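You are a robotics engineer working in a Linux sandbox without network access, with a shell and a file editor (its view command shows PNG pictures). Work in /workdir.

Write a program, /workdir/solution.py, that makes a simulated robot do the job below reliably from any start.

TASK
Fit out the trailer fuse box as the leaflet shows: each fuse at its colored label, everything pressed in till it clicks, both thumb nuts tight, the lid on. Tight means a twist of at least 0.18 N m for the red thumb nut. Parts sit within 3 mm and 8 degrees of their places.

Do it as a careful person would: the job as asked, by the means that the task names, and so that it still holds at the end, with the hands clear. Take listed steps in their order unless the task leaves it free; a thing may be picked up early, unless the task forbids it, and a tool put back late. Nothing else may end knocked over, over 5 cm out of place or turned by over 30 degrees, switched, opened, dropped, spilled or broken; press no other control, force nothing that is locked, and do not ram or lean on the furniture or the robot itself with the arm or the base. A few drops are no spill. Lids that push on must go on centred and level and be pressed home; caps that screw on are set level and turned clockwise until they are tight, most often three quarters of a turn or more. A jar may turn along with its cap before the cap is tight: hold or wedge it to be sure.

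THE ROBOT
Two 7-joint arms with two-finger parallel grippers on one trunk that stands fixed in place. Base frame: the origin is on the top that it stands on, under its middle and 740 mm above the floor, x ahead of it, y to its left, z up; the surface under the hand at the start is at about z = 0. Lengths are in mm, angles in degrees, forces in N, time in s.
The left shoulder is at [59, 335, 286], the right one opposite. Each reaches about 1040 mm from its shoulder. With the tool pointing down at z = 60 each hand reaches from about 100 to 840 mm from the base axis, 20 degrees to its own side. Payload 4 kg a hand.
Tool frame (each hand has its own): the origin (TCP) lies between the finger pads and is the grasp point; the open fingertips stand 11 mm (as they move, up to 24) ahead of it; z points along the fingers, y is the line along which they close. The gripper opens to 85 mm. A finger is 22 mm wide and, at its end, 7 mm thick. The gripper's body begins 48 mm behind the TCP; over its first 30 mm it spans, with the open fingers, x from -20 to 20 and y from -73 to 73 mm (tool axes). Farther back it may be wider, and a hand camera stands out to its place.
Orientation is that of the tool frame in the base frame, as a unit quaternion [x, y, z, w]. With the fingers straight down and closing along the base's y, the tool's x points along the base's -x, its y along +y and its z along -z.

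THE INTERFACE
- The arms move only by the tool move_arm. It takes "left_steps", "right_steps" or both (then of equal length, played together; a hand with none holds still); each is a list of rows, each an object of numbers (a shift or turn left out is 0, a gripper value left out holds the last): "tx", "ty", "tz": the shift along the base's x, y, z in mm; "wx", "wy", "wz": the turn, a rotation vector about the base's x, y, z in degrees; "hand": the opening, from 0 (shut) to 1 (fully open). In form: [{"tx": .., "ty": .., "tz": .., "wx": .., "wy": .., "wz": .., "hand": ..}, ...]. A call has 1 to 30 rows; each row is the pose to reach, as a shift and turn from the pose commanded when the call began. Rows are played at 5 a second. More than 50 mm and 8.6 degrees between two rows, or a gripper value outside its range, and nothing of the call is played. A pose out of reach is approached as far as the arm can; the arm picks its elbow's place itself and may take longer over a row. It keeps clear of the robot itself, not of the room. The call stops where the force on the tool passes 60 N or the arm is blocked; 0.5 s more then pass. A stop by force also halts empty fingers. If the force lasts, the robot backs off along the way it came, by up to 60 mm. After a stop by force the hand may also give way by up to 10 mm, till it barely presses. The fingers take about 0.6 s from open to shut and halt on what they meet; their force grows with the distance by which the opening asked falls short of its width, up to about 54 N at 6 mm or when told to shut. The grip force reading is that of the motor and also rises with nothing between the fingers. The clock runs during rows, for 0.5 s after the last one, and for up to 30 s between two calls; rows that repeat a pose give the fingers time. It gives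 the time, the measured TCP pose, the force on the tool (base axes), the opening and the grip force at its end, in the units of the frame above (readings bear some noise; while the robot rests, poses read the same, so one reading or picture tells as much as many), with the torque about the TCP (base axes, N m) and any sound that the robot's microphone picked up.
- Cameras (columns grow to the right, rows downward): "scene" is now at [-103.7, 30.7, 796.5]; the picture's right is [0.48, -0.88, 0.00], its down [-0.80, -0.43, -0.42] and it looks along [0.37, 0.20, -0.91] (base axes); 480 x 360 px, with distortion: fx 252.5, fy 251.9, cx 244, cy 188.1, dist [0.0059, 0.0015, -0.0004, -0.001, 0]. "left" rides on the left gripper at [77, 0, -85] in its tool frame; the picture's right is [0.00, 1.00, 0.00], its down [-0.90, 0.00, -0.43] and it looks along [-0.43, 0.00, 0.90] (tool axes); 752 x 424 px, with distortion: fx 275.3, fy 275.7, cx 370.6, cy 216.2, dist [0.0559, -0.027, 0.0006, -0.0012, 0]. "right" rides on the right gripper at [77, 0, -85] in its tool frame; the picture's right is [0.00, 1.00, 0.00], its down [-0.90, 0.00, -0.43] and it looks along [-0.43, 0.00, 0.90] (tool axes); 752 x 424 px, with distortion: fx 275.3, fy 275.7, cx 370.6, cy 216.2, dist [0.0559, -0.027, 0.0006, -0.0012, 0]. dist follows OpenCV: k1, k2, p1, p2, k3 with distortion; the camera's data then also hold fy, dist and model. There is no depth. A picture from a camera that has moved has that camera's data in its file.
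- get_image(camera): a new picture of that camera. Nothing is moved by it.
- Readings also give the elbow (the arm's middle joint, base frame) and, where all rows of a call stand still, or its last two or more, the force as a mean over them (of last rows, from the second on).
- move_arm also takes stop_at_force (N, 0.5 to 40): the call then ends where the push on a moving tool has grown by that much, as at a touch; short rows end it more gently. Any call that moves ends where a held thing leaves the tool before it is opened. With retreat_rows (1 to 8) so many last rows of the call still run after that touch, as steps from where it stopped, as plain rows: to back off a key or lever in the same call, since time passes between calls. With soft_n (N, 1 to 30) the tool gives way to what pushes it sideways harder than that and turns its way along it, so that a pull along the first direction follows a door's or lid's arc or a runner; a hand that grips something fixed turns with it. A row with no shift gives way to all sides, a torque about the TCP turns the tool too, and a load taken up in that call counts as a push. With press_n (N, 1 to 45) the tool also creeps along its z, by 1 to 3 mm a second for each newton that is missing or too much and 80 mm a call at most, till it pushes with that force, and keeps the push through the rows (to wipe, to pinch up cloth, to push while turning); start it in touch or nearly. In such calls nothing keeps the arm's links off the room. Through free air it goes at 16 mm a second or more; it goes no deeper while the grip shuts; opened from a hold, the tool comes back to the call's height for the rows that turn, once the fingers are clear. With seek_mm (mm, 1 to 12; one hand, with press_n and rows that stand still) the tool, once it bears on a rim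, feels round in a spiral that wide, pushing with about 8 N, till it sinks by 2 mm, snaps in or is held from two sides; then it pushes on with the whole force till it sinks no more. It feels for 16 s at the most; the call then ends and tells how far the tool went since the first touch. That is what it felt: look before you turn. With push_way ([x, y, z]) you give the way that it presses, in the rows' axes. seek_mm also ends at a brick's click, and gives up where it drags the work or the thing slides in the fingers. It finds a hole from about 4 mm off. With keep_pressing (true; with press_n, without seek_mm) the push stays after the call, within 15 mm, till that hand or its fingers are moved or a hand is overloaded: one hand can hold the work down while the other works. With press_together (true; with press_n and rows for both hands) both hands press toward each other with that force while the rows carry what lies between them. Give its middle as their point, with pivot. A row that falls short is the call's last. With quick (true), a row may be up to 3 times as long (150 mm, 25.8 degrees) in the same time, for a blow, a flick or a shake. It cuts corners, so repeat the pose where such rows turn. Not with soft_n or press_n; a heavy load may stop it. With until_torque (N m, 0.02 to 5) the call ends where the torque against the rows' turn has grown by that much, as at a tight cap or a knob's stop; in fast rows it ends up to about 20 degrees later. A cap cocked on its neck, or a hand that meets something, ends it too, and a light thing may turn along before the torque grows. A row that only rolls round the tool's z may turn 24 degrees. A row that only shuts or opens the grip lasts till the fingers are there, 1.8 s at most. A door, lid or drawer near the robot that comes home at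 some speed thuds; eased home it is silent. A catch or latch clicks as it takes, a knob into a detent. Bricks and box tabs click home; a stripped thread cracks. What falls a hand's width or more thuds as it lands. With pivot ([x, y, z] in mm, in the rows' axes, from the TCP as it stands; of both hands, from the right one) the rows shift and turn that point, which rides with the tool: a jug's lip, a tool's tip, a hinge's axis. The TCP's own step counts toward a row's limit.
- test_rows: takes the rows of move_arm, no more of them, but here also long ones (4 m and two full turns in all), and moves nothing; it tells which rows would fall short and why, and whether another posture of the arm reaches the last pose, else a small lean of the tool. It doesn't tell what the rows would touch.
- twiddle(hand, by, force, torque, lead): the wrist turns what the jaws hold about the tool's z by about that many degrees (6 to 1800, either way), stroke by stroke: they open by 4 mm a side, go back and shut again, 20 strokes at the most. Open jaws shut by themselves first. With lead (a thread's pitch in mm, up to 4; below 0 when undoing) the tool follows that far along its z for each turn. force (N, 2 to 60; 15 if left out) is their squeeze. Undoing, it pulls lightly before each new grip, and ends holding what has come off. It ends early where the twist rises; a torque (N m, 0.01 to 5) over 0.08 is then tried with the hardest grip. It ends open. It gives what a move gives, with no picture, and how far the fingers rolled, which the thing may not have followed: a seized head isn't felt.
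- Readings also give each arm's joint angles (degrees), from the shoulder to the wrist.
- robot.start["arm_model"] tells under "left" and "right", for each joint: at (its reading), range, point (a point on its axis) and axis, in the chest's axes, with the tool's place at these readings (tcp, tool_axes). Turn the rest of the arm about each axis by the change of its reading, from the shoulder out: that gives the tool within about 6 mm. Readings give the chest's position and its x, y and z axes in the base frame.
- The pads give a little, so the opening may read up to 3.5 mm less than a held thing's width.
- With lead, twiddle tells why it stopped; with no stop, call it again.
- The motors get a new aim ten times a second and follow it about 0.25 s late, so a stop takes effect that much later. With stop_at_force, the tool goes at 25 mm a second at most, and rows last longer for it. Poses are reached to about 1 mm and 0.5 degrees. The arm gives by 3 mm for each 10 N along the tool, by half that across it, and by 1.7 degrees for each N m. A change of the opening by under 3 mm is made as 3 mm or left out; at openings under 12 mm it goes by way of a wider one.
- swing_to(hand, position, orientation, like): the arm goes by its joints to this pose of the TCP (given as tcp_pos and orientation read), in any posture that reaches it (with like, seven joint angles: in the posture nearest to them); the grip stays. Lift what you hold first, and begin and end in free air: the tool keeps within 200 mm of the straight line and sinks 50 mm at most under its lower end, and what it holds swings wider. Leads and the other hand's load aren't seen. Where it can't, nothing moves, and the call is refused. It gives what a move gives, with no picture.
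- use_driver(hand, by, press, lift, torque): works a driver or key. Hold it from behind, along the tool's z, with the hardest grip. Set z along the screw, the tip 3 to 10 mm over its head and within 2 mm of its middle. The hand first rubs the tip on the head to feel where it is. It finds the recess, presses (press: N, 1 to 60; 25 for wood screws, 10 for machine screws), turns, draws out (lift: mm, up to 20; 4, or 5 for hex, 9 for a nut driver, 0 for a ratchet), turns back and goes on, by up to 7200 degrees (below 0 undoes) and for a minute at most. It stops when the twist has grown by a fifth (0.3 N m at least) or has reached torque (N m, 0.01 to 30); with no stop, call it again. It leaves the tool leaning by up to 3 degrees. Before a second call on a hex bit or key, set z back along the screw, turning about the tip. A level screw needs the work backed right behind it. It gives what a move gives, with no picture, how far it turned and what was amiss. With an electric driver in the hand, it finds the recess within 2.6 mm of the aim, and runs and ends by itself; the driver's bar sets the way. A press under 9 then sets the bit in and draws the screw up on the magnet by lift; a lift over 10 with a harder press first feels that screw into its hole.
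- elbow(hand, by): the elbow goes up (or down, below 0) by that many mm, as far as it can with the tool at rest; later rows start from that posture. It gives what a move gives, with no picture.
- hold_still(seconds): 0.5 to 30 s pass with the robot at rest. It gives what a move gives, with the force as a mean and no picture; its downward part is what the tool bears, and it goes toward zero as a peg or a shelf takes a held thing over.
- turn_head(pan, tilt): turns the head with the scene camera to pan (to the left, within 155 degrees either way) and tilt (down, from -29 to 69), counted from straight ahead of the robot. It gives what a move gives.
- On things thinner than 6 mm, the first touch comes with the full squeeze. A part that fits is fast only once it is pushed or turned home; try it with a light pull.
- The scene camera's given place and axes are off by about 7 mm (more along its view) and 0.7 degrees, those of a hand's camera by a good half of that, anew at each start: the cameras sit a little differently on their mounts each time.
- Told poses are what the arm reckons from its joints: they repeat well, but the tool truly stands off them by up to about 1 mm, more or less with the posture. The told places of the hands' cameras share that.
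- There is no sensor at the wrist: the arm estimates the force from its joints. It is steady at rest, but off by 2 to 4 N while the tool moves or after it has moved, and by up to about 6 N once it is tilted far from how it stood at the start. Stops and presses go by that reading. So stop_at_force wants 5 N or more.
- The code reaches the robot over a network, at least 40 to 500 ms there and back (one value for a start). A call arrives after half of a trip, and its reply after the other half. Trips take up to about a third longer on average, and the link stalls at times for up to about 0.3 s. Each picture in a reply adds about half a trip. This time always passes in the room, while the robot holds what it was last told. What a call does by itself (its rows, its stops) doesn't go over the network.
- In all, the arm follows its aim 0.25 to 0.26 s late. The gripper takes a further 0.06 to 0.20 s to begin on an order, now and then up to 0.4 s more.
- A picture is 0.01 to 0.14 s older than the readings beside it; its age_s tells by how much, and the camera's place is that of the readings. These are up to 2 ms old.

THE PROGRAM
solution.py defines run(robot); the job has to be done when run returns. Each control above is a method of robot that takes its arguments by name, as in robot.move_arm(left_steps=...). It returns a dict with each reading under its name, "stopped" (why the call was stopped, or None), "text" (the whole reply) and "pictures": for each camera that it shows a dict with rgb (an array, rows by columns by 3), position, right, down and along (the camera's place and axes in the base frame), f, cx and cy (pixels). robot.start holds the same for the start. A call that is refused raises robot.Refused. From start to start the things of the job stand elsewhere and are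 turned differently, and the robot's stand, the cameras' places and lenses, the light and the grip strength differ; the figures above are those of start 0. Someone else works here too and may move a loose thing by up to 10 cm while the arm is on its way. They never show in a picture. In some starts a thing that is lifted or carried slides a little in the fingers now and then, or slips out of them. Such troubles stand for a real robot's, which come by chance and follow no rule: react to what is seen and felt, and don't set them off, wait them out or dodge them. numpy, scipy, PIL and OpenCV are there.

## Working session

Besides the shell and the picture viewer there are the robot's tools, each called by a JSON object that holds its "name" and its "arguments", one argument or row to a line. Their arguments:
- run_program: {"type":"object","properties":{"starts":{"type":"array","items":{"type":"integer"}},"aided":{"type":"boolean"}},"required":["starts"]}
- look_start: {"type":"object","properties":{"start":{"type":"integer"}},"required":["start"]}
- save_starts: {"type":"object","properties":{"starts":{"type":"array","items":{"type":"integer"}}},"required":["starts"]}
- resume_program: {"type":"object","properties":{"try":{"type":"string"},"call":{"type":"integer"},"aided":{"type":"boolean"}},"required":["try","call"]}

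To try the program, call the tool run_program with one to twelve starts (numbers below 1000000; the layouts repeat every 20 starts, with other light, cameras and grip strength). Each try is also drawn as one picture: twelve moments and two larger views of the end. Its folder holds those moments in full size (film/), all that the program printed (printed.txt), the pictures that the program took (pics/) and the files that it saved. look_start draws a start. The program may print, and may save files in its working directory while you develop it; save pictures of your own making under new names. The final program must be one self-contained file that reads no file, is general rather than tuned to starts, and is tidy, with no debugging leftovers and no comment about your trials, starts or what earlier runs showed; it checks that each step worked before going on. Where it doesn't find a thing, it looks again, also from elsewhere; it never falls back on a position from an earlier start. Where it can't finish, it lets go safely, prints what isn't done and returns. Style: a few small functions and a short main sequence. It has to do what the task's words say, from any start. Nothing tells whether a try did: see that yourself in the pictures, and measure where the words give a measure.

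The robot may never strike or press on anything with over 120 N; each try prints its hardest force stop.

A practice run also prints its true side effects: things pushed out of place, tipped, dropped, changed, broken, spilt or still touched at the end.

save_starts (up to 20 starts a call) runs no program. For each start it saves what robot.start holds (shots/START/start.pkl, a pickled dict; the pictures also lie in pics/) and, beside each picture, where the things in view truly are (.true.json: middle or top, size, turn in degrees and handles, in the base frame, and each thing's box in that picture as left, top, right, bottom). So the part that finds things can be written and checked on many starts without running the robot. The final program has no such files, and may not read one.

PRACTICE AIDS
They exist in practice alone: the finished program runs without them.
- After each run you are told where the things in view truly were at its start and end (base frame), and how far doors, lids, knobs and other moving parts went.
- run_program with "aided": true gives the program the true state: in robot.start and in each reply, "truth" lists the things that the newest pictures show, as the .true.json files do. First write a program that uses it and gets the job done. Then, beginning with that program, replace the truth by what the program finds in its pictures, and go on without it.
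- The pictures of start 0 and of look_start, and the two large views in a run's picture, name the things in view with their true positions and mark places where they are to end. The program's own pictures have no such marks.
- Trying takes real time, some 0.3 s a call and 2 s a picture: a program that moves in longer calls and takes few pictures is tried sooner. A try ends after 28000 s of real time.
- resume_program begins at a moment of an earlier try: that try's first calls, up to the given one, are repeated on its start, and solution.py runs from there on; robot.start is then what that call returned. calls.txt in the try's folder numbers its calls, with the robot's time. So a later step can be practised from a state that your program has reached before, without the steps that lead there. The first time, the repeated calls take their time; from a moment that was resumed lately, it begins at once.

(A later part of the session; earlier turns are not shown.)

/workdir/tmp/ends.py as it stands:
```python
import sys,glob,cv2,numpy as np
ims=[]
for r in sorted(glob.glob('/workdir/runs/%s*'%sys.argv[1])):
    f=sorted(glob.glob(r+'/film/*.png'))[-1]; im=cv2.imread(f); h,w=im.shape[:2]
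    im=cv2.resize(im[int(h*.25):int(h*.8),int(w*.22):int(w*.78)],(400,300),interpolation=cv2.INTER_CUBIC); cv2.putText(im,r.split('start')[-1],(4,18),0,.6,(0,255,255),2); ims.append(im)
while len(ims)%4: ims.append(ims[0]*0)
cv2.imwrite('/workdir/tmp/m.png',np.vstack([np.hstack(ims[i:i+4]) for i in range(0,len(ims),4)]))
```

{"name": "run_program", "arguments": {
  "starts": [339,320,321,324,338,333,377,325,322,326,331,329],
  "aided": true
}}

```text
start 339: the program ran to its end; ended at 2489 s after 1227 calls; force stops 0; side effects: none; picture: runs/061_start339/film.png
truly, at the start (base frame, mm): main fuse middle [139.0, -12.0, 29.0], turned -45.0 degrees; green blade fuse middle [102.0, -124.0, 27.0], turned -135.0 degrees; yellow blade fuse middle [166.0, -124.0, 27.0], turned -135.0 degrees; circuit breaker middle [101.0, -189.0, 32.0], turned -135.0 degrees; orange blade fuse middle [255.0, -10.0, 7.0], turned 69.0 degrees; blue blade fuse middle [199.0, -91.0, 27.0], turned -135.0 degrees; red blade fuse middle [167.0, -59.0, 27.0], turned -135.0 degrees; orange blade fuse middle [397.0, 3.0, 5.0], turned -33.0 degrees; yellow blade fuse middle [134.0, -92.0, 27.0], turned -135.0 degrees; green blade fuse middle [246.0, -231.0, 5.0], turned 121.0 degrees; circuit breaker middle [69.0, -157.0, 32.0], turned -135.0 degrees; plug-in relay middle [-8.0, -175.0, 14.0], turned 32.0 degrees; turn signal flasher middle [37.0, -217.0, 14.0], turned -102.0 degrees; plug-in relay middle [193.0, 145.0, 14.0], turned -43.0 degrees; plug-in relay middle [95.0, 53.0, 14.0], turned 58.0 degrees; red thumb nut middle [76.0, -76.0, 32.0], turned -135.0 degrees
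truly, at the end (base frame, mm): main fuse middle [263.0, 50.0, 36.0], turned -135.0 degrees; green blade fuse middle [420.0, 216.0, 40.0], turned 45.0 degrees; yellow blade fuse middle [334.0, 188.0, 40.0], turned 45.0 degrees; circuit breaker middle [278.0, 132.0, 45.0], turned 45.0 degrees; orange blade fuse middle [363.0, 217.0, 40.0], turned -135.0 degrees; blue blade fuse middle [307.0, 103.0, 40.0], turned -135.0 degrees; red blade fuse middle [391.0, 245.0, 40.0], turned -135.0 degrees; orange blade fuse middle [335.0, 132.0, 40.0], turned 45.0 degrees; yellow blade fuse middle [392.0, 188.0, 40.0], turned 45.0 degrees; green blade fuse middle [306.0, 161.0, 40.0], turned 45.0 degrees; circuit breaker middle [363.0, 160.0, 45.0], turned -135.0 degrees; plug-in relay middle [382.0, 104.0, 43.0], turned -135.0 degrees; turn signal flasher middle [418.0, 142.0, 45.0], turned -135.0 degrees; plug-in relay middle [455.0, 178.0, 43.0], turned -135.0 degrees; plug-in relay middle [345.0, 68.0, 43.0], turned -135.0 degrees; red thumb nut middle [284.0, 28.0, 41.0], turned -171.0 degrees
relay at (47, -78): stopped (right hand): the held thing left the tool; the commanded pose is now the measured one

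start 320: the program ran to its end; ended at 2278 s after 1093 calls; force stops 0; side effects: none; picture: runs/061_start320/film.png
truly, at the start (base frame, mm): main fuse middle [207.0, -10.0, 29.0], turned 0.0 degrees; green blade fuse middle [260.0, -116.0, 27.0], turned -90.0 degrees; yellow blade fuse middle [305.0, -70.0, 27.0], turned -90.0 degrees; circuit breaker middle [305.0, -162.0, 32.0], turned -90.0 degrees; orange blade fuse middle [347.0, 69.0, 5.0], turned 92.0 degrees; blue blade fuse middle [410.0, -9.0, 5.0], turned 178.0 degrees; red blade fuse middle [260.0, -24.0, 27.0], turned -90.0 degrees; orange blade fuse middle [305.0, 22.0, 27.0], turned -90.0 degrees; yellow blade fuse middle [260.0, -70.0, 27.0], turned -90.0 degrees; green blade fuse middle [305.0, -116.0, 27.0], turned -90.0 degrees; circuit breaker middle [260.0, -162.0, 32.0], turned -90.0 degrees; plug-in relay middle [385.0, -240.0, 14.0], turned -127.0 degrees; turn signal flasher middle [423.0, -130.0, 14.0], turned -4.0 degrees; plug-in relay middle [417.0, -69.0, 14.0], turned -15.0 degrees; plug-in relay middle [398.0, 166.0, 14.0], turned -31.0 degrees; red thumb nut middle [207.0, -100.0, 32.0], turned -90.0 degrees
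truly, at the end (base frame, mm): main fuse middle [251.0, 121.0, 36.0], turned -90.0 degrees; green blade fuse middle [244.0, 350.0, 40.0], turned -90.0 degrees; yellow blade fuse middle [203.0, 270.0, 40.0], turned -90.0 degrees; circuit breaker middle [203.0, 190.0, 45.0], turned -90.0 degrees; orange blade fuse middle [203.0, 310.0, 40.0], turned 90.0 degrees; blue blade fuse middle [244.0, 190.0, 40.0], turned 90.0 degrees; red blade fuse middle [203.0, 350.0, 40.0], turned -90.0 degrees; orange blade fuse middle [244.0, 230.0, 40.0], turned -90.0 degrees; yellow blade fuse middle [244.0, 310.0, 40.0], turned -90.0 degrees; green blade fuse middle [203.0, 230.0, 40.0], turned -90.0 degrees; circuit breaker middle [244.0, 270.0, 45.0], turned -90.0 degrees; plug-in relay middle [296.0, 348.0, 43.0], turned -90.0 degrees; turn signal flasher middle [296.0, 296.0, 45.0], turned -90.0 degrees; plug-in relay middle [296.0, 244.0, 43.0], turned -90.0 degrees; plug-in relay middle [296.0, 192.0, 43.0], turned -90.0 degrees; red thumb nut middle [281.0, 120.0, 41.0], turned -103.0 degrees

start 321: the program ran to its end; ended at 2101 s after 1056 calls; force stops 0; side effects: none; picture: runs/061_start321/film.png
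truly, at the start (base frame, mm): main fuse middle [207.0, -10.0, 29.0], turned 0.0 degrees; green blade fuse middle [260.0, -116.0, 27.0], turned -90.0 degrees; yellow blade fuse middle [305.0, -70.0, 27.0], turned -90.0 degrees; circuit breaker middle [305.0, -162.0, 32.0], turned -90.0 degrees; orange blade fuse middle [251.0, 117.0, 9.0], turned 0.0 degrees; blue blade fuse middle [305.0, -24.0, 27.0], turned -90.0 degrees; red blade fuse middle [260.0, -24.0, 27.0], turned -90.0 degrees; orange blade fuse middle [392.0, 140.0, 5.0], turned 152.0 degrees; yellow blade fuse middle [260.0, -70.0, 27.0], turned -90.0 degrees; green blade fuse middle [305.0, -116.0, 27.0], turned -90.0 degrees; circuit breaker middle [260.0, -162.0, 32.0], turned -90.0 degrees; plug-in relay middle [320.0, -239.0, 14.0], turned 127.0 degrees; turn signal flasher middle [151.0, -184.0, 14.0], turned -76.0 degrees; plug-in relay middle [129.0, 74.0, 14.0], turned -33.0 degrees; plug-in relay middle [302.0, 87.0, 18.0], turned 87.0 degrees; red thumb nut middle [207.0, -100.0, 32.0], turned -90.0 degrees
truly, at the end (base frame, mm): main fuse middle [249.0, 121.0, 36.0], turned -90.0 degrees; green blade fuse middle [244.0, 350.0, 40.0], turned -90.0 degrees; yellow blade fuse middle [203.0, 270.0, 40.0], turned -90.0 degrees; circuit breaker middle [203.0, 190.0, 45.0], turned -90.0 degrees; orange blade fuse middle [244.0, 230.0, 40.0], turned 90.0 degrees; blue blade fuse middle [244.0, 190.0, 40.0], turned -90.0 degrees; red blade fuse middle [203.0, 350.0, 40.0], turned -90.0 degrees; orange blade fuse middle [203.0, 310.0, 40.0], turned 90.0 degrees; yellow blade fuse middle [244.0, 310.0, 40.0], turned -90.0 degrees; green blade fuse middle [203.0, 230.0, 40.0], turned -90.0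 degrees; circuit breaker middle [244.0, 270.0, 45.0], turned -90.0 degrees; plug-in relay middle [296.0, 192.0, 43.0], turned -90.0 degrees; turn signal flasher middle [296.0, 296.0, 45.0], turned -90.0 degrees; plug-in relay middle [296.0, 349.0, 43.0], turned -90.0 degrees; plug-in relay middle [296.0, 244.0, 43.0], turned -90.0 degrees; red thumb nut middle [281.0, 120.0, 41.0], turned -116.0 degrees

start 324: the program ran to its end; ended at 1779 s after 940 calls; force stops 0; side effects: none; picture: runs/061_start324/film.png
truly, at the start (base frame, mm): main fuse middle [206.0, -21.0, 29.0], turned -2.0 degrees; green blade fuse middle [254.0, -129.0, 27.0], turned -92.0 degrees; yellow blade fuse middle [301.0, -85.0, 27.0], turned -92.0 degrees; circuit breaker middle [298.0, -177.0, 32.0], turned -92.0 degrees; orange blade fuse middle [260.0, 9.0, 27.0], turned -92.0 degrees; blue blade fuse middle [303.0, -39.0, 27.0], turned -92.0 degrees; red blade fuse middle [258.0, -37.0, 27.0], turned -92.0 degrees; orange blade fuse middle [250.0, 87.0, 9.0], turned -58.0 degrees; yellow blade fuse middle [256.0, -83.0, 27.0], turned -92.0 degrees; green blade fuse middle [299.0, -131.0, 27.0], turned -92.0 degrees; circuit breaker middle [253.0, -175.0, 32.0], turned -92.0 degrees; plug-in relay middle [437.0, -171.0, 14.0], turned 174.0 degrees; turn signal flasher middle [338.0, 69.0, 14.0], turned 180.0 degrees; plug-in relay middle [118.0, 51.0, 14.0], turned 119.0 degrees; plug-in relay middle [126.0, 101.0, 14.0], turned 75.0 degrees; red thumb nut middle [202.0, -111.0, 32.0], turned -92.0 degrees
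truly, at the end (base frame, mm): main fuse middle [250.0, 120.0, 36.0], turned -90.0 degrees; yellow blade fuse middle [203.0, 270.0, 40.0], turned -90.0 degrees; circuit breaker middle [203.0, 190.0, 45.0], turned -90.0 degrees; orange blade fuse middle [244.0, 230.0, 40.0], turned -90.0 degrees; red blade fuse middle [203.0, 350.0, 40.0], turned -90.0 degrees; circuit breaker middle [244.0, 270.0, 45.0], turned -90.0 degrees; plug-in relay middle [295.0, 192.0, 43.0], turned -90.0 degrees; turn signal flasher middle [296.0, 296.0, 45.0], turned -90.0 degrees; plug-in relay middle [296.0, 244.0, 43.0], turned -90.0 degrees; plug-in relay middle [296.0, 348.0, 43.0], turned -90.0 degrees; red thumb nut middle [281.0, 120.0, 41.0], turned -73.0 degrees; red thumb nut middle [219.0, 120.0, 41.0], turned 99.0 degrees; fuse box lid middle [250.0, 270.0, 53.0], turned -90.0 degrees; leaflet middle [492.0, 334.0, 133.0], turned -101.0 degrees

start 338: the program ran to its end; ended at 2376 s after 1047 calls; force stops 0; side effects: none; picture: runs/061_start338/film.png
truly, at the start (base frame, mm): main fuse middle [207.0, -10.0, 29.0], turned 0.0 degrees; green blade fuse middle [260.0, -116.0, 27.0], turned -90.0 degrees; yellow blade fuse middle [305.0, -70.0, 27.0], turned -90.0 degrees; circuit breaker middle [305.0, -162.0, 32.0], turned -90.0 degrees; orange blade fuse middle [252.0, 85.0, 9.0], turned -133.0 degrees; blue blade fuse middle [305.0, -24.0, 27.0], turned -90.0 degrees; red blade fuse middle [260.0, -24.0, 27.0], turned -90.0 degrees; orange blade fuse middle [380.0, 117.0, 5.0], turned -101.0 degrees; yellow blade fuse middle [260.0, -70.0, 27.0], turned -90.0 degrees; green blade fuse middle [305.0, -116.0, 27.0], turned -90.0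 degrees; circuit breaker middle [260.0, -162.0, 32.0], turned -90.0 degrees; plug-in relay middle [129.0, 175.0, 14.0], turned -8.0 degrees; turn signal flasher middle [429.0, -117.0, 14.0], turned 10.0 degrees; plug-in relay middle [357.0, 242.0, 14.0], turned -128.0 degrees; plug-in relay middle [152.0, -123.0, 14.0], turned -113.0 degrees; red thumb nut middle [207.0, -100.0, 32.0], turned -90.0 degrees
truly, at the end (base frame, mm): main fuse middle [251.0, 121.0, 36.0], turned -90.0 degrees; green blade fuse middle [244.0, 350.0, 40.0], turned -90.0 degrees; yellow blade fuse middle [203.0, 270.0, 40.0], turned -90.0 degrees; circuit breaker middle [203.0, 190.0, 45.0], turned -90.0 degrees; orange blade fuse middle [244.0, 230.0, 40.0], turned 90.0 degrees; blue blade fuse middle [244.0, 190.0, 40.0], turned -90.0 degrees; red blade fuse middle [203.0, 350.0, 40.0], turned -90.0 degrees; orange blade fuse middle [203.0, 310.0, 40.0], turned 90.0 degrees; yellow blade fuse middle [244.0, 310.0, 40.0], turned -90.0 degrees; green blade fuse middle [203.0, 230.0, 40.0], turned -90.0 degrees; circuit breaker middle [244.0, 270.0, 45.0], turned -90.0 degrees; plug-in relay middle [296.0, 348.0, 43.0], turned -90.0 degrees; turn signal flasher middle [296.0, 296.0, 45.0], turned -90.0 degrees; plug-in relay middle [296.0, 244.0, 44.0], turned -90.0 degrees; plug-in relay middle [296.0, 192.0, 43.0], turned -90.0 degrees; red thumb nut middle [281.0, 120.0, 41.0], turned -120.0 degrees

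start 333: the program ran to its end; ended at 1976 s after 1015 calls; force stops 0; side effects: none; picture: runs/061_start333/film.png
truly, at the start (base frame, mm): main fuse middle [240.0, -443.0, 29.0], turned -9.0 degrees; green blade fuse middle [277.0, -556.0, 27.0], turned -99.0 degrees; yellow blade fuse middle [328.0, -518.0, 27.0], turned -99.0 degrees; circuit breaker middle [314.0, -609.0, 32.0], turned -99.0 degrees; orange blade fuse middle [298.0, -420.0, 27.0], turned -99.0 degrees; blue blade fuse middle [465.0, -471.0, 5.0], turned -95.0 degrees; red blade fuse middle [291.0, -465.0, 27.0], turned -99.0 degrees; orange blade fuse middle [486.0, -202.0, 5.0], turned -95.0 degrees; yellow blade fuse middle [284.0, -511.0, 27.0], turned -99.0 degrees; green blade fuse middle [526.0, -576.0, 5.0], turned 174.0 degrees; circuit breaker middle [270.0, -602.0, 32.0], turned -99.0 degrees; plug-in relay middle [484.0, -258.0, 14.0], turned -166.0 degrees; turn signal flasher middle [538.0, -481.0, 14.0], turned -164.0 degrees; plug-in relay middle [165.0, -632.0, 14.0], turned 120.0 degrees; plug-in relay middle [364.0, -336.0, 14.0], turned 114.0 degrees; red thumb nut middle [227.0, -532.0, 32.0], turned -99.0 degrees
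truly, at the end (base frame, mm): main fuse middle [349.0, -280.0, 36.0], turned 90.0 degrees; green blade fuse middle [344.0, -50.0, 40.0], turned 90.0 degrees; yellow blade fuse middle [303.0, -130.0, 40.0], turned 90.0 degrees; circuit breaker middle [303.0, -210.0, 45.0], turned 90.0 degrees; orange blade fuse middle [344.0, -170.0, 40.0], turned -90.0 degrees; blue blade fuse middle [344.0, -209.0, 40.0], turned -90.0 degrees; red blade fuse middle [303.0, -50.0, 40.0], turned 90.0 degrees; orange blade fuse middle [303.0, -89.0, 40.0], turned 90.0 degrees; yellow blade fuse middle [344.0, -90.0, 40.0], turned 90.0 degrees; green blade fuse middle [303.0, -169.0, 40.0], turned 90.0 degrees; circuit breaker middle [344.0, -130.0, 45.0], turned 90.0 degrees; plug-in relay middle [396.0, -156.0, 43.0], turned -90.0 degrees; turn signal flasher middle [396.0, -104.0, 45.0], turned -88.0 degrees; plug-in relay middle [396.0, -208.0, 43.0], turned -90.0 degrees; plug-in relay middle [396.0, -52.0, 44.0], turned -90.0 degrees; red thumb nut middle [381.0, -280.0, 41.0], turned -72.0 degrees
green at (-47, -40): the fingers didn't get hold of it

start 377: the program ran to its end; ended at 2505 s after 1232 calls; force stops 1, the hardest at 109 N; side effects: none; picture: runs/061_start377/film.png
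truly, at the start (base frame, mm): main fuse middle [317.0, -21.0, 29.0], turned 1.0 degrees; green blade fuse middle [371.0, -126.0, 27.0], turned -89.0 degrees; yellow blade fuse middle [472.0, -66.0, 19.0], turned -89.0 degrees; circuit breaker middle [417.0, -172.0, 32.0], turned -89.0 degrees; orange blade fuse middle [370.0, 12.0, 27.0], turned -89.0 degrees; blue blade fuse middle [415.0, -34.0, 27.0], turned -89.0 degrees; red blade fuse middle [370.0, -34.0, 27.0], turned -89.0 degrees; orange blade fuse middle [412.0, 136.0, 9.0], turned -66.0 degrees; yellow blade fuse middle [371.0, -80.0, 27.0], turned -89.0 degrees; green blade fuse middle [416.0, -126.0, 27.0], turned -89.0 degrees; circuit breaker middle [372.0, -172.0, 32.0], turned -89.0 degrees; plug-in relay middle [295.0, 133.0, 18.0], turned 96.0 degrees; turn signal flasher middle [294.0, -244.0, 14.0], turned -68.0 degrees; plug-in relay middle [464.0, 129.0, 14.0], turned -8.0 degrees; plug-in relay middle [366.0, 72.0, 15.0], turned -112.0 degrees; red thumb nut middle [318.0, -111.0, 32.0], turned -89.0 degrees
truly, at the end (base frame, mm): main fuse middle [350.0, 119.0, 36.0], turned 90.0 degrees; green blade fuse middle [344.0, 350.0, 40.0], turned -90.0 degrees; yellow blade fuse middle [303.0, 270.0, 40.0], turned -90.0 degrees; circuit breaker middle [303.0, 190.0, 45.0], turned -90.0 degrees; orange blade fuse middle [344.0, 230.0, 40.0], turned -90.0 degrees; blue blade fuse middle [344.0, 190.0, 40.0], turned -90.0 degrees; red blade fuse middle [303.0, 350.0, 40.0], turned -90.0 degrees; orange blade fuse middle [303.0, 310.0, 40.0], turned 90.0 degrees; yellow blade fuse middle [344.0, 310.0, 40.0], turned 90.0 degrees; green blade fuse middle [303.0, 230.0, 40.0], turned -90.0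 degrees; circuit breaker middle [344.0, 270.0, 45.0], turned -90.0 degrees; plug-in relay middle [396.0, 244.0, 43.0], turned -90.0 degrees; turn signal flasher middle [396.0, 296.0, 45.0], turned -90.0 degrees; plug-in relay middle [396.0, 192.0, 43.0], turned -90.0 degrees; plug-in relay middle [396.0, 348.0, 43.0], turned -90.0 degrees; red thumb nut middle [381.0, 120.0, 41.0], turned -110.0 degrees
relay at (47, 78): it doesn't click
orange at (-47, 40): it isn't where it should be

start 325: the program ran to its end; ended at 2817 s after 1418 calls; force stops 0; side effects: none; picture: runs/061_start325/film.png
truly, at the start (base frame, mm): main fuse middle [307.0, -60.0, 29.0], turned 0.0 degrees; green blade fuse middle [360.0, -166.0, 27.0], turned -90.0 degrees; yellow blade fuse middle [405.0, -120.0, 27.0], turned -90.0 degrees; circuit breaker middle [405.0, -212.0, 32.0], turned -90.0 degrees; orange blade fuse middle [364.0, 92.0, 12.0], turned -74.0 degrees; blue blade fuse middle [463.0, -27.0, 21.0], turned 97.0 degrees; red blade fuse middle [360.0, -74.0, 27.0], turned -90.0 degrees; orange blade fuse middle [434.0, 45.0, 9.0], turned -163.0 degrees; yellow blade fuse middle [360.0, -120.0, 27.0], turned -90.0 degrees; green blade fuse middle [610.0, -138.0, 5.0], turned 154.0 degrees; circuit breaker middle [360.0, -212.0, 32.0], turned -90.0 degrees; plug-in relay middle [443.0, -276.0, 14.0], turned 22.0 degrees; turn signal flasher middle [237.0, -155.0, 14.0], turned 62.0 degrees; plug-in relay middle [467.0, 215.0, 14.0], turned -61.0 degrees; plug-in relay middle [444.0, 126.0, 17.0], turned 0.0 degrees; red thumb nut middle [307.0, -150.0, 32.0], turned -90.0 degrees
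truly, at the end (base frame, mm): main fuse middle [350.0, 71.0, 36.0], turned 90.0 degrees; green blade fuse middle [344.0, 300.0, 40.0], turned -90.0 degrees; yellow blade fuse middle [303.0, 220.0, 40.0], turned -90.0 degrees; circuit breaker middle [303.0, 140.0, 45.0], turned -90.0 degrees; orange blade fuse middle [303.0, 260.0, 40.0], turned 90.0 degrees; blue blade fuse middle [344.0, 140.0, 40.0], turned 90.0 degrees; red blade fuse middle [303.0, 300.0, 40.0], turned -90.0 degrees; orange blade fuse middle [344.0, 180.0, 40.0], turned 90.0 degrees; yellow blade fuse middle [344.0, 260.0, 40.0], turned 90.0 degrees; green blade fuse middle [303.0, 180.0, 40.0], turned 90.0 degrees; circuit breaker middle [344.0, 220.0, 45.0], turned -90.0 degrees; plug-in relay middle [396.0, 142.0, 43.0], turned -90.0 degrees; turn signal flasher middle [396.0, 246.0, 45.0], turned -91.0 degrees; plug-in relay middle [396.0, 298.0, 43.0], turned -90.0 degrees; plug-in relay middle [396.0, 194.0, 44.0], turned -90.0 degrees; red thumb nut middle [381.0, 70.0, 41.0], turned -102.0 degrees
flasher at (47, 26): it doesn't click
flasher at (47, 26): the fingers didn't get hold of it

start 322: the program ran to its end; ended at 2325 s after 1072 calls; force stops 1, the hardest at 60 N; side effects: none; picture: runs/061_start322/film.png
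truly, at the start (base frame, mm): main fuse middle [307.0, -10.0, 29.0], turned 0.0 degrees; green blade fuse middle [360.0, -116.0, 27.0], turned -90.0 degrees; yellow blade fuse middle [405.0, -70.0, 27.0], turned -90.0 degrees; circuit breaker middle [405.0, -162.0, 32.0], turned -90.0 degrees; orange blade fuse middle [360.0, 22.0, 27.0], turned -90.0 degrees; blue blade fuse middle [614.0, -24.0, 5.0], turned 122.0 degrees; red blade fuse middle [360.0, -24.0, 27.0], turned -90.0 degrees; orange blade fuse middle [485.0, 188.0, 5.0], turned -98.0 degrees; yellow blade fuse middle [360.0, -70.0, 27.0], turned -90.0 degrees; green blade fuse middle [405.0, -116.0, 27.0], turned -90.0 degrees; circuit breaker middle [360.0, -162.0, 32.0], turned -90.0 degrees; plug-in relay middle [543.0, 3.0, 14.0], turned 127.0 degrees; turn signal flasher middle [251.0, -86.0, 14.0], turned -69.0 degrees; plug-in relay middle [356.0, 97.0, 18.0], turned 88.0 degrees; plug-in relay middle [340.0, -222.0, 14.0], turned -52.0 degrees; red thumb nut middle [307.0, -100.0, 32.0], turned -90.0 degrees
truly, at the end (base frame, mm): main fuse middle [350.0, 121.0, 36.0], turned 90.0 degrees; green blade fuse middle [344.0, 350.0, 40.0], turned 90.0 degrees; yellow blade fuse middle [303.0, 270.0, 40.0], turned -90.0 degrees; circuit breaker middle [303.0, 190.0, 45.0], turned -90.0 degrees; orange blade fuse middle [344.0, 231.0, 40.0], turned -90.0 degrees; red blade fuse middle [303.0, 350.0, 40.0], turned -90.0 degrees; orange blade fuse middle [303.0, 310.0, 40.0], turned 90.0 degrees; yellow blade fuse middle [344.0, 310.0, 40.0], turned 90.0 degrees; green blade fuse middle [303.0, 230.0, 40.0], turned -90.0 degrees; circuit breaker middle [344.0, 270.0, 45.0], turned -90.0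 degrees; plug-in relay middle [396.0, 244.0, 43.0], turned -90.0 degrees; turn signal flasher middle [396.0, 296.0, 45.0], turned -89.0 degrees; plug-in relay middle [396.0, 348.0, 43.0], turned -90.0 degrees; plug-in relay middle [396.0, 192.0, 43.0], turned -90.0 degrees; red thumb nut middle [381.0, 120.0, 41.0], turned -110.0 degrees; red thumb nut middle [319.0, 120.0, 41.0], turned -178.0 degrees
relay at (47, -26): it isn't where it should be
thumb nut at (-31, -150): stopped (left hand): the held thing left the tool; the commanded pose is now the measured one

start 326: the program ran to its end; ended at 2217 s after 1059 calls; force stops 0; side effects: none; picture: runs/061_start326/film.png
truly, at the start (base frame, mm): main fuse middle [307.0, -10.0, 29.0], turned 0.0 degrees; green blade fuse middle [360.0, -116.0, 27.0], turned -90.0 degrees; yellow blade fuse middle [405.0, -70.0, 27.0], turned -90.0 degrees; circuit breaker middle [405.0, -162.0, 32.0], turned -90.0 degrees; orange blade fuse middle [367.0, 70.0, 5.0], turned -2.0 degrees; blue blade fuse middle [582.0, 21.0, 5.0], turned -52.0 degrees; red blade fuse middle [360.0, -24.0, 27.0], turned -90.0 degrees; orange blade fuse middle [489.0, 82.0, 5.0], turned -26.0 degrees; yellow blade fuse middle [360.0, -70.0, 27.0], turned -90.0 degrees; green blade fuse middle [405.0, -116.0, 27.0], turned -90.0 degrees; circuit breaker middle [360.0, -162.0, 32.0], turned -90.0 degrees; plug-in relay middle [240.0, 71.0, 14.0], turned 56.0 degrees; turn signal flasher middle [549.0, -62.0, 14.0], turned 145.0 degrees; plug-in relay middle [469.0, 265.0, 14.0], turned -177.0 degrees; plug-in relay middle [382.0, -242.0, 14.0], turned 89.0 degrees; red thumb nut middle [307.0, -100.0, 32.0],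 turned -90.0 degrees
truly, at the end (base frame, mm): main fuse middle [349.0, 120.0, 36.0], turned -90.0 degrees; green blade fuse middle [344.0, 350.0, 41.0], turned 90.0 degrees; yellow blade fuse middle [303.0, 270.0, 40.0], turned -90.0 degrees; circuit breaker middle [303.0, 190.0, 45.0], turned -90.0 degrees; blue blade fuse middle [344.0, 190.0, 40.0], turned 90.0 degrees; red blade fuse middle [303.0, 351.0, 40.0], turned 90.0 degrees; yellow blade fuse middle [344.0, 310.0, 40.0], turned -90.0 degrees; green blade fuse middle [303.0, 230.0, 40.0], turned -90.0 degrees; circuit breaker middle [344.0, 270.0, 45.0], turned -90.0 degrees; plug-in relay middle [396.0, 244.0, 44.0], turned -90.0 degrees; turn signal flasher middle [396.0, 296.0, 45.0], turned -89.0 degrees; plug-in relay middle [396.0, 348.0, 43.0], turned -90.0 degrees; plug-in relay middle [396.0, 192.0, 43.0], turned -90.0 degrees; red thumb nut middle [381.0, 120.0, 41.0], turned -116.0 degrees; red thumb nut middle [319.0, 120.0, 41.0], turned -143.0 degrees; fuse box lid middle [350.0, 270.0, 53.0], turned -90.0 degrees
blue at (-6, -80): it isn't where it should be
orange at (-47, 40): the fingers met something on their way

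start 331: the program ran to its end; ended at 2470 s after 1330 calls; force stops 0; side effects: none; picture: runs/061_start331/film.png
truly, at the start (base frame, mm): main fuse middle [307.0, -10.0, 29.0], turned 0.0 degrees; green blade fuse middle [360.0, -116.0, 27.0], turned -90.0 degrees; yellow blade fuse middle [605.0, 2.0, 5.0], turned 42.0 degrees; circuit breaker middle [405.0, -162.0, 32.0], turned -90.0 degrees; orange blade fuse middle [360.0, 22.0, 27.0], turned -90.0 degrees; blue blade fuse middle [405.0, -24.0, 27.0], turned -90.0 degrees; red blade fuse middle [360.0, -24.0, 27.0], turned -90.0 degrees; orange blade fuse middle [396.0, 91.0, 9.0], turned 89.0 degrees; yellow blade fuse middle [360.0, -70.0, 27.0], turned -90.0 degrees; green blade fuse middle [405.0, -116.0, 27.0], turned -90.0 degrees; circuit breaker middle [360.0, -162.0, 32.0], turned -90.0 degrees; plug-in relay middle [290.0, 145.0, 19.0], turned 90.0 degrees; turn signal flasher middle [339.0, -239.0, 14.0], turned 173.0 degrees; plug-in relay middle [452.0, 213.0, 14.0], turned -156.0 degrees; plug-in relay middle [462.0, -219.0, 14.0], turned -51.0 degrees; red thumb nut middle [307.0, -100.0, 32.0], turned -90.0 degrees
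truly, at the end (base frame, mm): main fuse middle [350.0, 119.0, 36.0], turned 90.0 degrees; green blade fuse middle [344.0, 350.0, 40.0], turned -90.0 degrees; yellow blade fuse middle [303.0, 270.0, 40.0], turned 90.0 degrees; circuit breaker middle [303.0, 190.0, 45.0], turned -90.0 degrees; orange blade fuse middle [344.0, 230.0, 40.0], turned -90.0 degrees; blue blade fuse middle [344.0, 190.0, 40.0], turned -90.0 degrees; red blade fuse middle [303.0, 350.0, 40.0], turned 90.0 degrees; orange blade fuse middle [303.0, 310.0, 40.0], turned 90.0 degrees; yellow blade fuse middle [344.0, 310.0, 40.0], turned 90.0 degrees; green blade fuse middle [303.0, 230.0, 40.0], turned 90.0 degrees; circuit breaker middle [344.0, 270.0, 45.0], turned -90.0 degrees; plug-in relay middle [396.0, 244.0, 43.0], turned -90.0 degrees; turn signal flasher middle [396.0, 296.0, 45.0], turned -90.0 degrees; plug-in relay middle [396.0, 348.0, 43.0], turned -90.0 degrees; plug-in relay middle [396.0, 193.0, 43.0], turned -90.0 degrees; red thumb nut middle [381.0, 120.0, 41.0], turned -110.0 degrees
flasher at (47, 26): it doesn't click
flasher at (47, 26): stopped (left hand): the held thing left the tool; the commanded pose is now the measured one

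start 329: the program ran to its end; ended at 2181 s after 1050 calls; force stops 0; side effects: none; picture: runs/061_start329/film.png
truly, at the start (base frame, mm): main fuse middle [307.0, -410.0, 29.0], turned 0.0 degrees; green blade fuse middle [360.0, -516.0, 27.0], turned -90.0 degrees; yellow blade fuse middle [405.0, -470.0, 27.0], turned -90.0 degrees; circuit breaker middle [405.0, -562.0, 32.0], turned -90.0 degrees; orange blade fuse middle [360.0, -378.0, 27.0], turned -90.0 degrees; blue blade fuse middle [538.0, -392.0, 5.0], turned 174.0 degrees; red blade fuse middle [360.0, -424.0, 27.0], turned -90.0 degrees; orange blade fuse middle [410.0, -328.0, 6.0], turned -144.0 degrees; yellow blade fuse middle [360.0, -470.0, 27.0], turned -90.0 degrees; green blade fuse middle [459.0, -492.0, 19.0], turned 90.0 degrees; circuit breaker middle [360.0, -562.0, 32.0], turned -90.0 degrees; plug-in relay middle [246.0, -598.0, 14.0], turned 146.0 degrees; turn signal flasher middle [212.0, -432.0, 14.0], turned 7.0 degrees; plug-in relay middle [230.0, -156.0, 14.0], turned -109.0 degrees; plug-in relay middle [318.0, -658.0, 14.0], turned -139.0 degrees; red thumb nut middle [307.0, -500.0, 32.0], turned -90.0 degrees
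truly, at the end (base frame, mm): main fuse middle [349.0, -279.0, 36.0], turned -90.0 degrees; green blade fuse middle [344.0, -50.0, 40.0], turned 90.0 degrees; yellow blade fuse middle [303.0, -130.0, 40.0], turned 90.0 degrees; circuit breaker middle [303.0, -210.0, 45.0], turned 90.0 degrees; orange blade fuse middle [344.0, -170.0, 40.0], turned -90.0 degrees; blue blade fuse middle [344.0, -209.0, 40.0], turned 90.0 degrees; red blade fuse middle [303.0, -50.0, 40.0], turned -90.0 degrees; orange blade fuse middle [303.0, -90.0, 40.0], turned 90.0 degrees; yellow blade fuse middle [344.0, -90.0, 40.0], turned 90.0 degrees; green blade fuse middle [303.0, -170.0, 40.0], turned -90.0 degrees; circuit breaker middle [344.0, -130.0, 45.0], turned 90.0 degrees; plug-in relay middle [395.0, -208.0, 43.0], turned -90.0 degrees; turn signal flasher middle [396.0, -104.0, 45.0], turned -90.0 degrees; plug-in relay middle [396.0, -156.0, 43.0], turned -90.0 degrees; plug-in relay middle [395.0, -52.0, 43.0], turned -90.0 degrees; red thumb nut middle [381.0, -280.0, 41.0], turned -66.0 degrees
```

```bash
cd /workdir; ./ev 061 | cut -c1-170; python tmp/ends.py 061
```

```text
== 061_start320 END call 1093 clock 2277.9 cpu 228
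3 relay > survey 
== 061_start321 END call 1056 clock 2101.1 cpu 155
== 061_start322 END call 1072 clock 2324.9 cpu 148
2 relay ! pick it isn't where it should be
2 relay #285 n22 False [0.3 0.1 7.4] F [-0.5 0.4 53. ] 
2 relay #310 n23 True [1. 0.6 2.8] F [-1.5 4.7 49.6] 
4 green #434 n25 True [-0.3 1.4 -0.7] F [-3.2 3.2 50.8] STOP the force on the tool passed its limit a 
== 061_start324 END call 940 clock 1778.6 cpu 126
== 061_start325 END call 1418 clock 2816.6 cpu 155
      2 1 flasher #195 n37 False [0.3 -1. 3.4] F [-0.8 -1.4 48.3] STOP the arm was blocked
1 flasher #219 n22 False [0.1 -0. 3.7] F [-2.4 -1. 23.4] 
1 flasher #243 n22 False [-0.2 0.5 3.6] F [-2.1 0.1 24.6] 
1 flasher #400 n36 False [-0.2 0.8 2.3] F [-2. 2.6 41.9] STOP the arm was blocked
1 flasher > push_home 
1 flasher #443 n34 False [0.2 0.5 5.8] F [1.3 1. 40.6] STOP the arm was blocked (hand on something o 
1 flasher #558 n16 True [-0.4 0.1 0.3] F [-3.7 0.1 16.8] 
== 061_start326 END call 1059 clock 2216.9 cpu 155
8 blue ! pick it isn't where it should be
10 orange ! pick the fingers met something on their way
== 061_start329 END call 1050 clock 2181.1 cpu 130
== 061_start331 END call 1330 clock 2469.9 cpu 166
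1 flasher #210 n28 False [-0.3 0.4 -1.6] F [-1. 2.3 52.9] 
1 flasher > push_home 
1 flasher #243 n25 False [-0.4 -0.3 3.7] F [-2.5 -1.9 53.7] 
1 flasher ! set_down stopped (left hand): the held thing left the tool
1 flasher #359 n18 True [0.4 1. 0.1] F [-1.8 3.7 23.5] 
3 relay #503 n26 False [0.3 0.6 2.9] F [-1.1 4.2 54. ] 
3 relay #520 n15 False [0.1 -0.1 5.6] F [-2.4 1. 22.6] 
3 relay #537 n15 False [0.7 -0. 5.3] F [0.8 1.8 23.8] 
3 relay #651 n27 True [0.4 -0.6 -0.2] F [-0.1 -2. 51.6] 
== 061_start333 END call 1015 clock 1975.8 cpu 123
12 green ! pick the fingers didn't get hold of it
== 061_start338 END call 1047 clock 2375.5 cpu 152
== 061_start339 END call 1227 clock 2488.5 cpu 176
2 relay #286 n26 False [0.9 -1.5 4.5] F [1.6 -2. 53.2] 
2 relay #305 n17 False [0.1 -0.2 4.1] F [-2.1 1.3 25.7] 
2 relay #324 n17 False [0.8 0.5 4.3] F [2.5 1.9 25.4] 
2 relay #379 n17 True [-0. 0. 0.8] F [-1.3 2.3 20.1] 
3 relay ! set_down stopped (right hand): the held thing left the tool
== 061_start377 END call 1232 clock 2504.3 cpu 146
0 relay #116 n24 False [0.2 -0.1 4.2] F [-1.1 -0.3 54.4] 
0 relay #134 n16 False [-0.2 0.1 4.5] F [-4.1 -1. 22.7] 
0 relay #152 n16 False [-0.2 -0.6 4.7] F [-2.1 -2.8 24.1] 
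0 relay > push_home 
      2 0 relay #300 n25 True [-0.7 0.4 1.1] F [-2.2 -0.1 49.8] STOP the force on the tool passed its limit a 
10 orange ! pick it isn't where it should be
```

```bash
cd /workdir && grep -n "force on the tool\|passed\|blocked" runs/061_start377/log.txt runs/061_start322/log.txt | cut -c1-260; grep -n -i "109\|force" runs/061_start377/calls.txt | grep -v stop_at_force | head; cat lg
```

```text
runs/061_start377/log.txt:232: < press #300 n25 True [-0.7  0.4  1.1] F [-2.2 -0.1 49.8] STOP the force on the tool passed its limit a 
runs/061_start322/log.txt:522: < press #434 n25 True [-0.3  1.4 -0.7] F [-3.2  3.2 50.8] STOP the force on the tool passed its limit a 
109:109 304.4 s move_arm
581:581 1091.3 s move_arm
582:582 1092.5 s move_arm
583:583 1093.8 s move_arm
590:590 1109.3 s move_arm
1090:1090 2087.9 s twiddle
1091:1091 2088.9 s swing_to
1092:1092 2090.5 s move_arm
1093:1093 2094.8 s move_arm
1094:1094 2111.5 s twiddle
#!/bin/sh
# lg run fromstep tostep [pattern] : condensed log (default: only events)
awk -v a="$2" -v b="${3:-$2}" '/^STEP/{p=($2>=a&&$2<=b)} p' runs/$1/log.txt | grep "${4:-^STEP\| ! \|< measure\|< plan_[a-z]* (\|< pick\|< check\|< peek\|< press\|STOP.*left\|> set_down\|> push_home\|> survey\|HEARD}" | sed 's/  */ /g; s/np.float64//g; s/\[ /[/g; s/; the commanded.*//' | cut -c1-${W:-135}
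```

View /workdir/tmp/m.png

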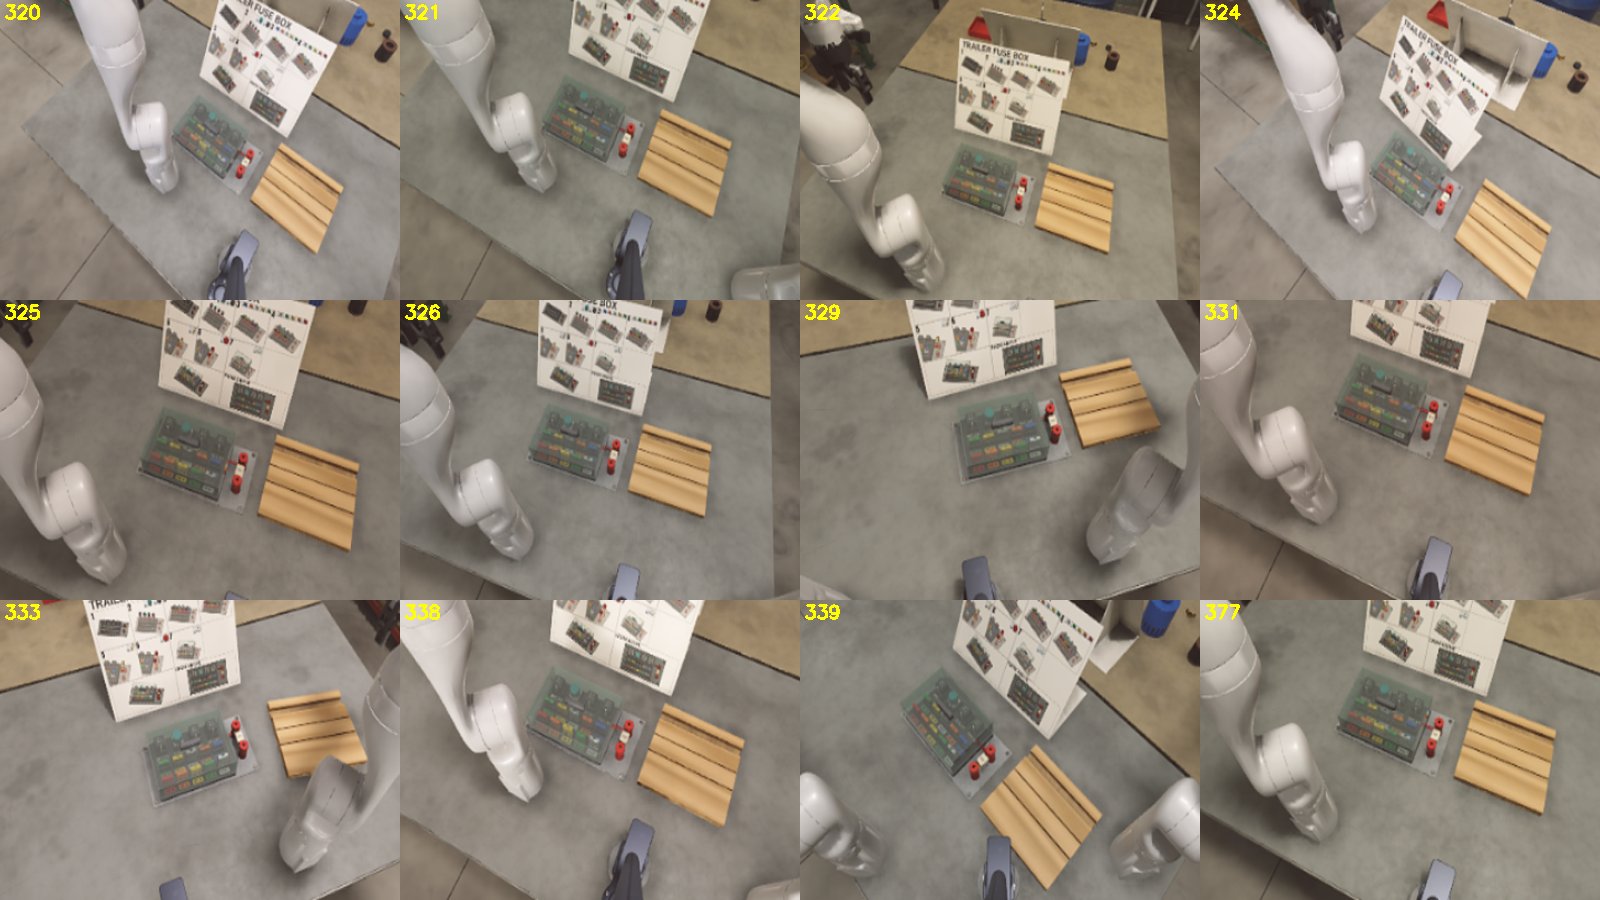

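```bash
cd /workdir && for f in runs/0[3-6]*/log.txt; do awk -v f=$(dirname $f | cut -c6-) '/^STEP/{st=$3} /> push_home/{p=1} p&&/< press/{print f,st,$0; p=0}' $f; done | sed 's/  */ /g' | cut -c1-150; echo; W=200 ./lg 061_start377 0 0 . | sed -n '/hand_over/,$p' | tail -42
```

```text
033_start4 orange < press #915 n32 True [0. 1.5 2.2] F [-1.2 3.5 36.3] 
034_start4 orange < press #928 n30 True [0.3 0.6 0.8] F [ 1.9 3.9 33. ] 
035_start4 flasher < press #388 n15 False [0.2 0.6 2.2] F [-0.6 0. 10.4] 
036_start14 orange < press #705 n23 True [-0.1 1.4 1.9] F [-1.5 0.6 21.3] 
036_start15 relay < press #449 n25 True [-1. -0.3 0.4] F [-4.6 -1.2 46.9] STOP the force on the tool passed its limit a 
036_start4 orange < press #803 n33 True [0.5 0.2 0.8] F [ 1.4 2. 41.1] 
041_start20 flasher < press #209 n21 False [-0.1 -0. 5.1] F [-3.2 0.5 56.6] 
041_start25 yellow < press #470 n17 True [ 0.2 -0.1 1.2] F [ 0.4 0. 26.5] 
041_start27 flasher < press #425 n23 False [0.3 1. 8.3] F [-2.4 4.2 54.6] 
041_start30 relay < press #292 n22 True [-0.6 -0.4 1.2] F [-2.1 -1.2 47.3] 
047_start71 relay < press #543 n24 False [0.1 0.4 5.4] F [-1.9 1.5 52.7] 
049_start203 blue < press #595 n14 False [-0. 0.1 12.6] F [-1. -1.2 23.4] 
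050_start203 yellow < press #282 n19 True [-0.5 0.8 1. ] F [-1.8 3.8 32.7] 
051_start72 flasher < press #449 n27 False [-0.5 -1.1 9.2] F [-1.4 -3.3 54.2] 
051_start73 relay < press #335 n26 True [-1.6 -0.2 1.1] F [-1.8 -1.3 40.6] 
051_start73 relay < press #696 n34 False [-0.1 -0.1 5.9] F [-1.2 -2.8 53.6] 
051_start73 relay < press #999 n30 True [-0.7 -0.5 1.4] F [-1.8 -1.5 39.8] 
053_start217 flasher < press #413 n22 False [ 0.6 -0.1 9.6] F [-0.9 -0.3 53.4] 
054_start300 flasher < press #200 n17 True [0.5 0. 1.3] F [-0.7 -0.5 27. ] 
054_start302 flasher < press #225 n17 True [-0.6 0.1 1.2] F [-3.8 -0.7 24.8] 
061_start325 flasher < press #443 n34 False [0.2 0.5 5.8] F [ 1.3 1. 40.6] STOP the arm was blocked (hand on something o 
061_start331 flasher < press #243 n25 False [-0.4 -0.3 3.7] F [-2.5 -1.9 53.7] 
061_start377 relay < press #300 n25 True [-0.7 0.4 1.1] F [-2.2 -0.1 49.8] STOP the force on the tool passed its limit a 

 #90 281s move_ l n3 -> [396.8 347.4 104.9] F [-0.4 -1.5 0. ] w 28.1 
 #91 283s move_ l n2 {'stop_at_force': 12} -> [397.4 347.5 85.4] F [0.4 0.2 0.5] w 28.1 
 #92 284s move_ l n2 -> [397.4 347.6 86. ] F [0. 0. 0.1] w 28.1 
 < press #116 n24 False [0.2 -0.1 4.2] F [-1.1 -0.3 54.4] 
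 #117 314s move_ l n1 {'stop_at_force': 40} -> [397. 347.4 101.3] F [-1.9 -0.3 1.8] w 28.1 
 #118 316s move_ l n3 -> [397.2 347.5 86.1] F [0.1 -0.6 2.5] w 28.1 
 < press #134 n16 False [-0.2 0.1 4.5] F [-4.1 -1. 22.7] 
 #135 337s move_ l n1 {'stop_at_force': 40} -> [398.2 347.7 101.8] F [-0.1 -1.7 0.2] w 28.1 
 #136 338s move_ l n3 -> [397.4 346.4 86.3] F [-0.5 -0.2 1.4] w 28.1 
 < press #152 n16 False [-0.2 -0.6 4.7] F [-2.1 -2.8 24.1] 
 #153 359s move_ l n1 {'stop_at_force': 40} -> [396.9 347.5 101.2] F [-0.1 -0.7 0. ] w 28.1 
 #154 360s move_ l n3 -> [397.5 348.9 86.5] F [-1.5 0. -0.2] w 28.1 
 < press #169 n15 False [-0.1 -0.1 4.9] F [-3.9 0. 23.4] 
 #170 380s move_ l n1 {'stop_at_force': 40} -> [397. 347.5 101.9] F [0. 0.1 0.1] w 28.1 
 #171 381s move_ l n3 -> [396.5 347.2 85.7] F [0.5 -1.8 2.3] w 28.1 
 < press #187 n16 False [0.8 0.4 4.8] F [1.8 -1.3 22.2] 
 #188 401s move_ l n1 {'stop_at_force': 40} -> [397.1 347.2 101.2] F [-0.1 -0.6 0.4] w 28.1 
 #189 403s move_ l n3 -> [395.9 347.6 85.8] F [1.4 -1.9 0.9] w 28.1 
 < press #204 n15 False [0.9 0.1 5.1] F [2.3 3. 22.3] 
 #205 422s move_ l n1 {'stop_at_force': 40} -> [397. 347.7 100.9] F [-0.6 -0.3 0.3] w 28.1 
 #206 423s move_ l n3 -> [398.3 346.5 85.8] F [-0.3 -1. -0.1] w 28.1 
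 < press #222 n16 False [-0.9 0.1 4. ] F [-4.7 0. 26.4] 
 #223 444s move_ l n1 {'stop_at_force': 40} -> [397.1 347.8 101.4] F [0.9 -0.3 0.4] w 28.1 
 #224 445s move_ l n3 -> [397.8 347.8 85.8] F [-0.8 0. 0.5] w 28.1 
 < press #239 n15 False [-0.8 -0.3 4.7] F [-1.9 -1.1 22.9] 
 #240 464s move_ l n1 {'stop_at_force': 40} -> [397.2 347.6 101.3] F [1. -2.6 0. ] w 28.1 
 #241 466s move_ l n3 -> [398.4 346.9 85.7] F [1.5 0.5 0.4] w 28.1 
 < press #267 n26 False [-0.4 0.9 2.5] F [-1.6 1.6 54.2] 
 #268 498s move_ l n2 -> [397.6 347.6 72.8] F [-1.3 -0.5 0.6] w 37.6 
 #269 499s move_ l n2 -> [396.8 347.5 123.6] F [0.7 -0.5 0.3] w 37.6 
 > recover 
 #270 500s swing l n0 -> [396.8 347.5 124.1] F [0.4 -1.5 0.8] w 37.6 
 #271 501s move_ l n2 -> [396.9 347.5 124.1] F [0.3 -1.4 1.1] w 46.8 
 #272 502s move_ l n2 -> [396.1 347.5 173.7] F [0.4 -1.1 -1. ] w 46.8 
 #273 504s swing r n0 -> [289.8 -599.9 330.2] F [-0.5 0.9 -2. ] w 85.1 
 < recover 
 > push_home 
 > travel ('left', '(397.3,347.5,135.2 y-0 t180)')
 #274 505s move_ l n2 -> [397.4 347.4 135.1] F [0.9 -1.5 -0.4] w 13.7 
 #275 507s move_ l n2 {'stop_at_force': 12} -> [396.9 347.3 100.3] F [-0.3 -1.2 1.3] w 13.7 
 < press #300 n25 True [-0.7 0.4 1.1] F [-2.2 -0.1 49.8] STOP the force on the tool passed its limit a 
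 < push_home True
```

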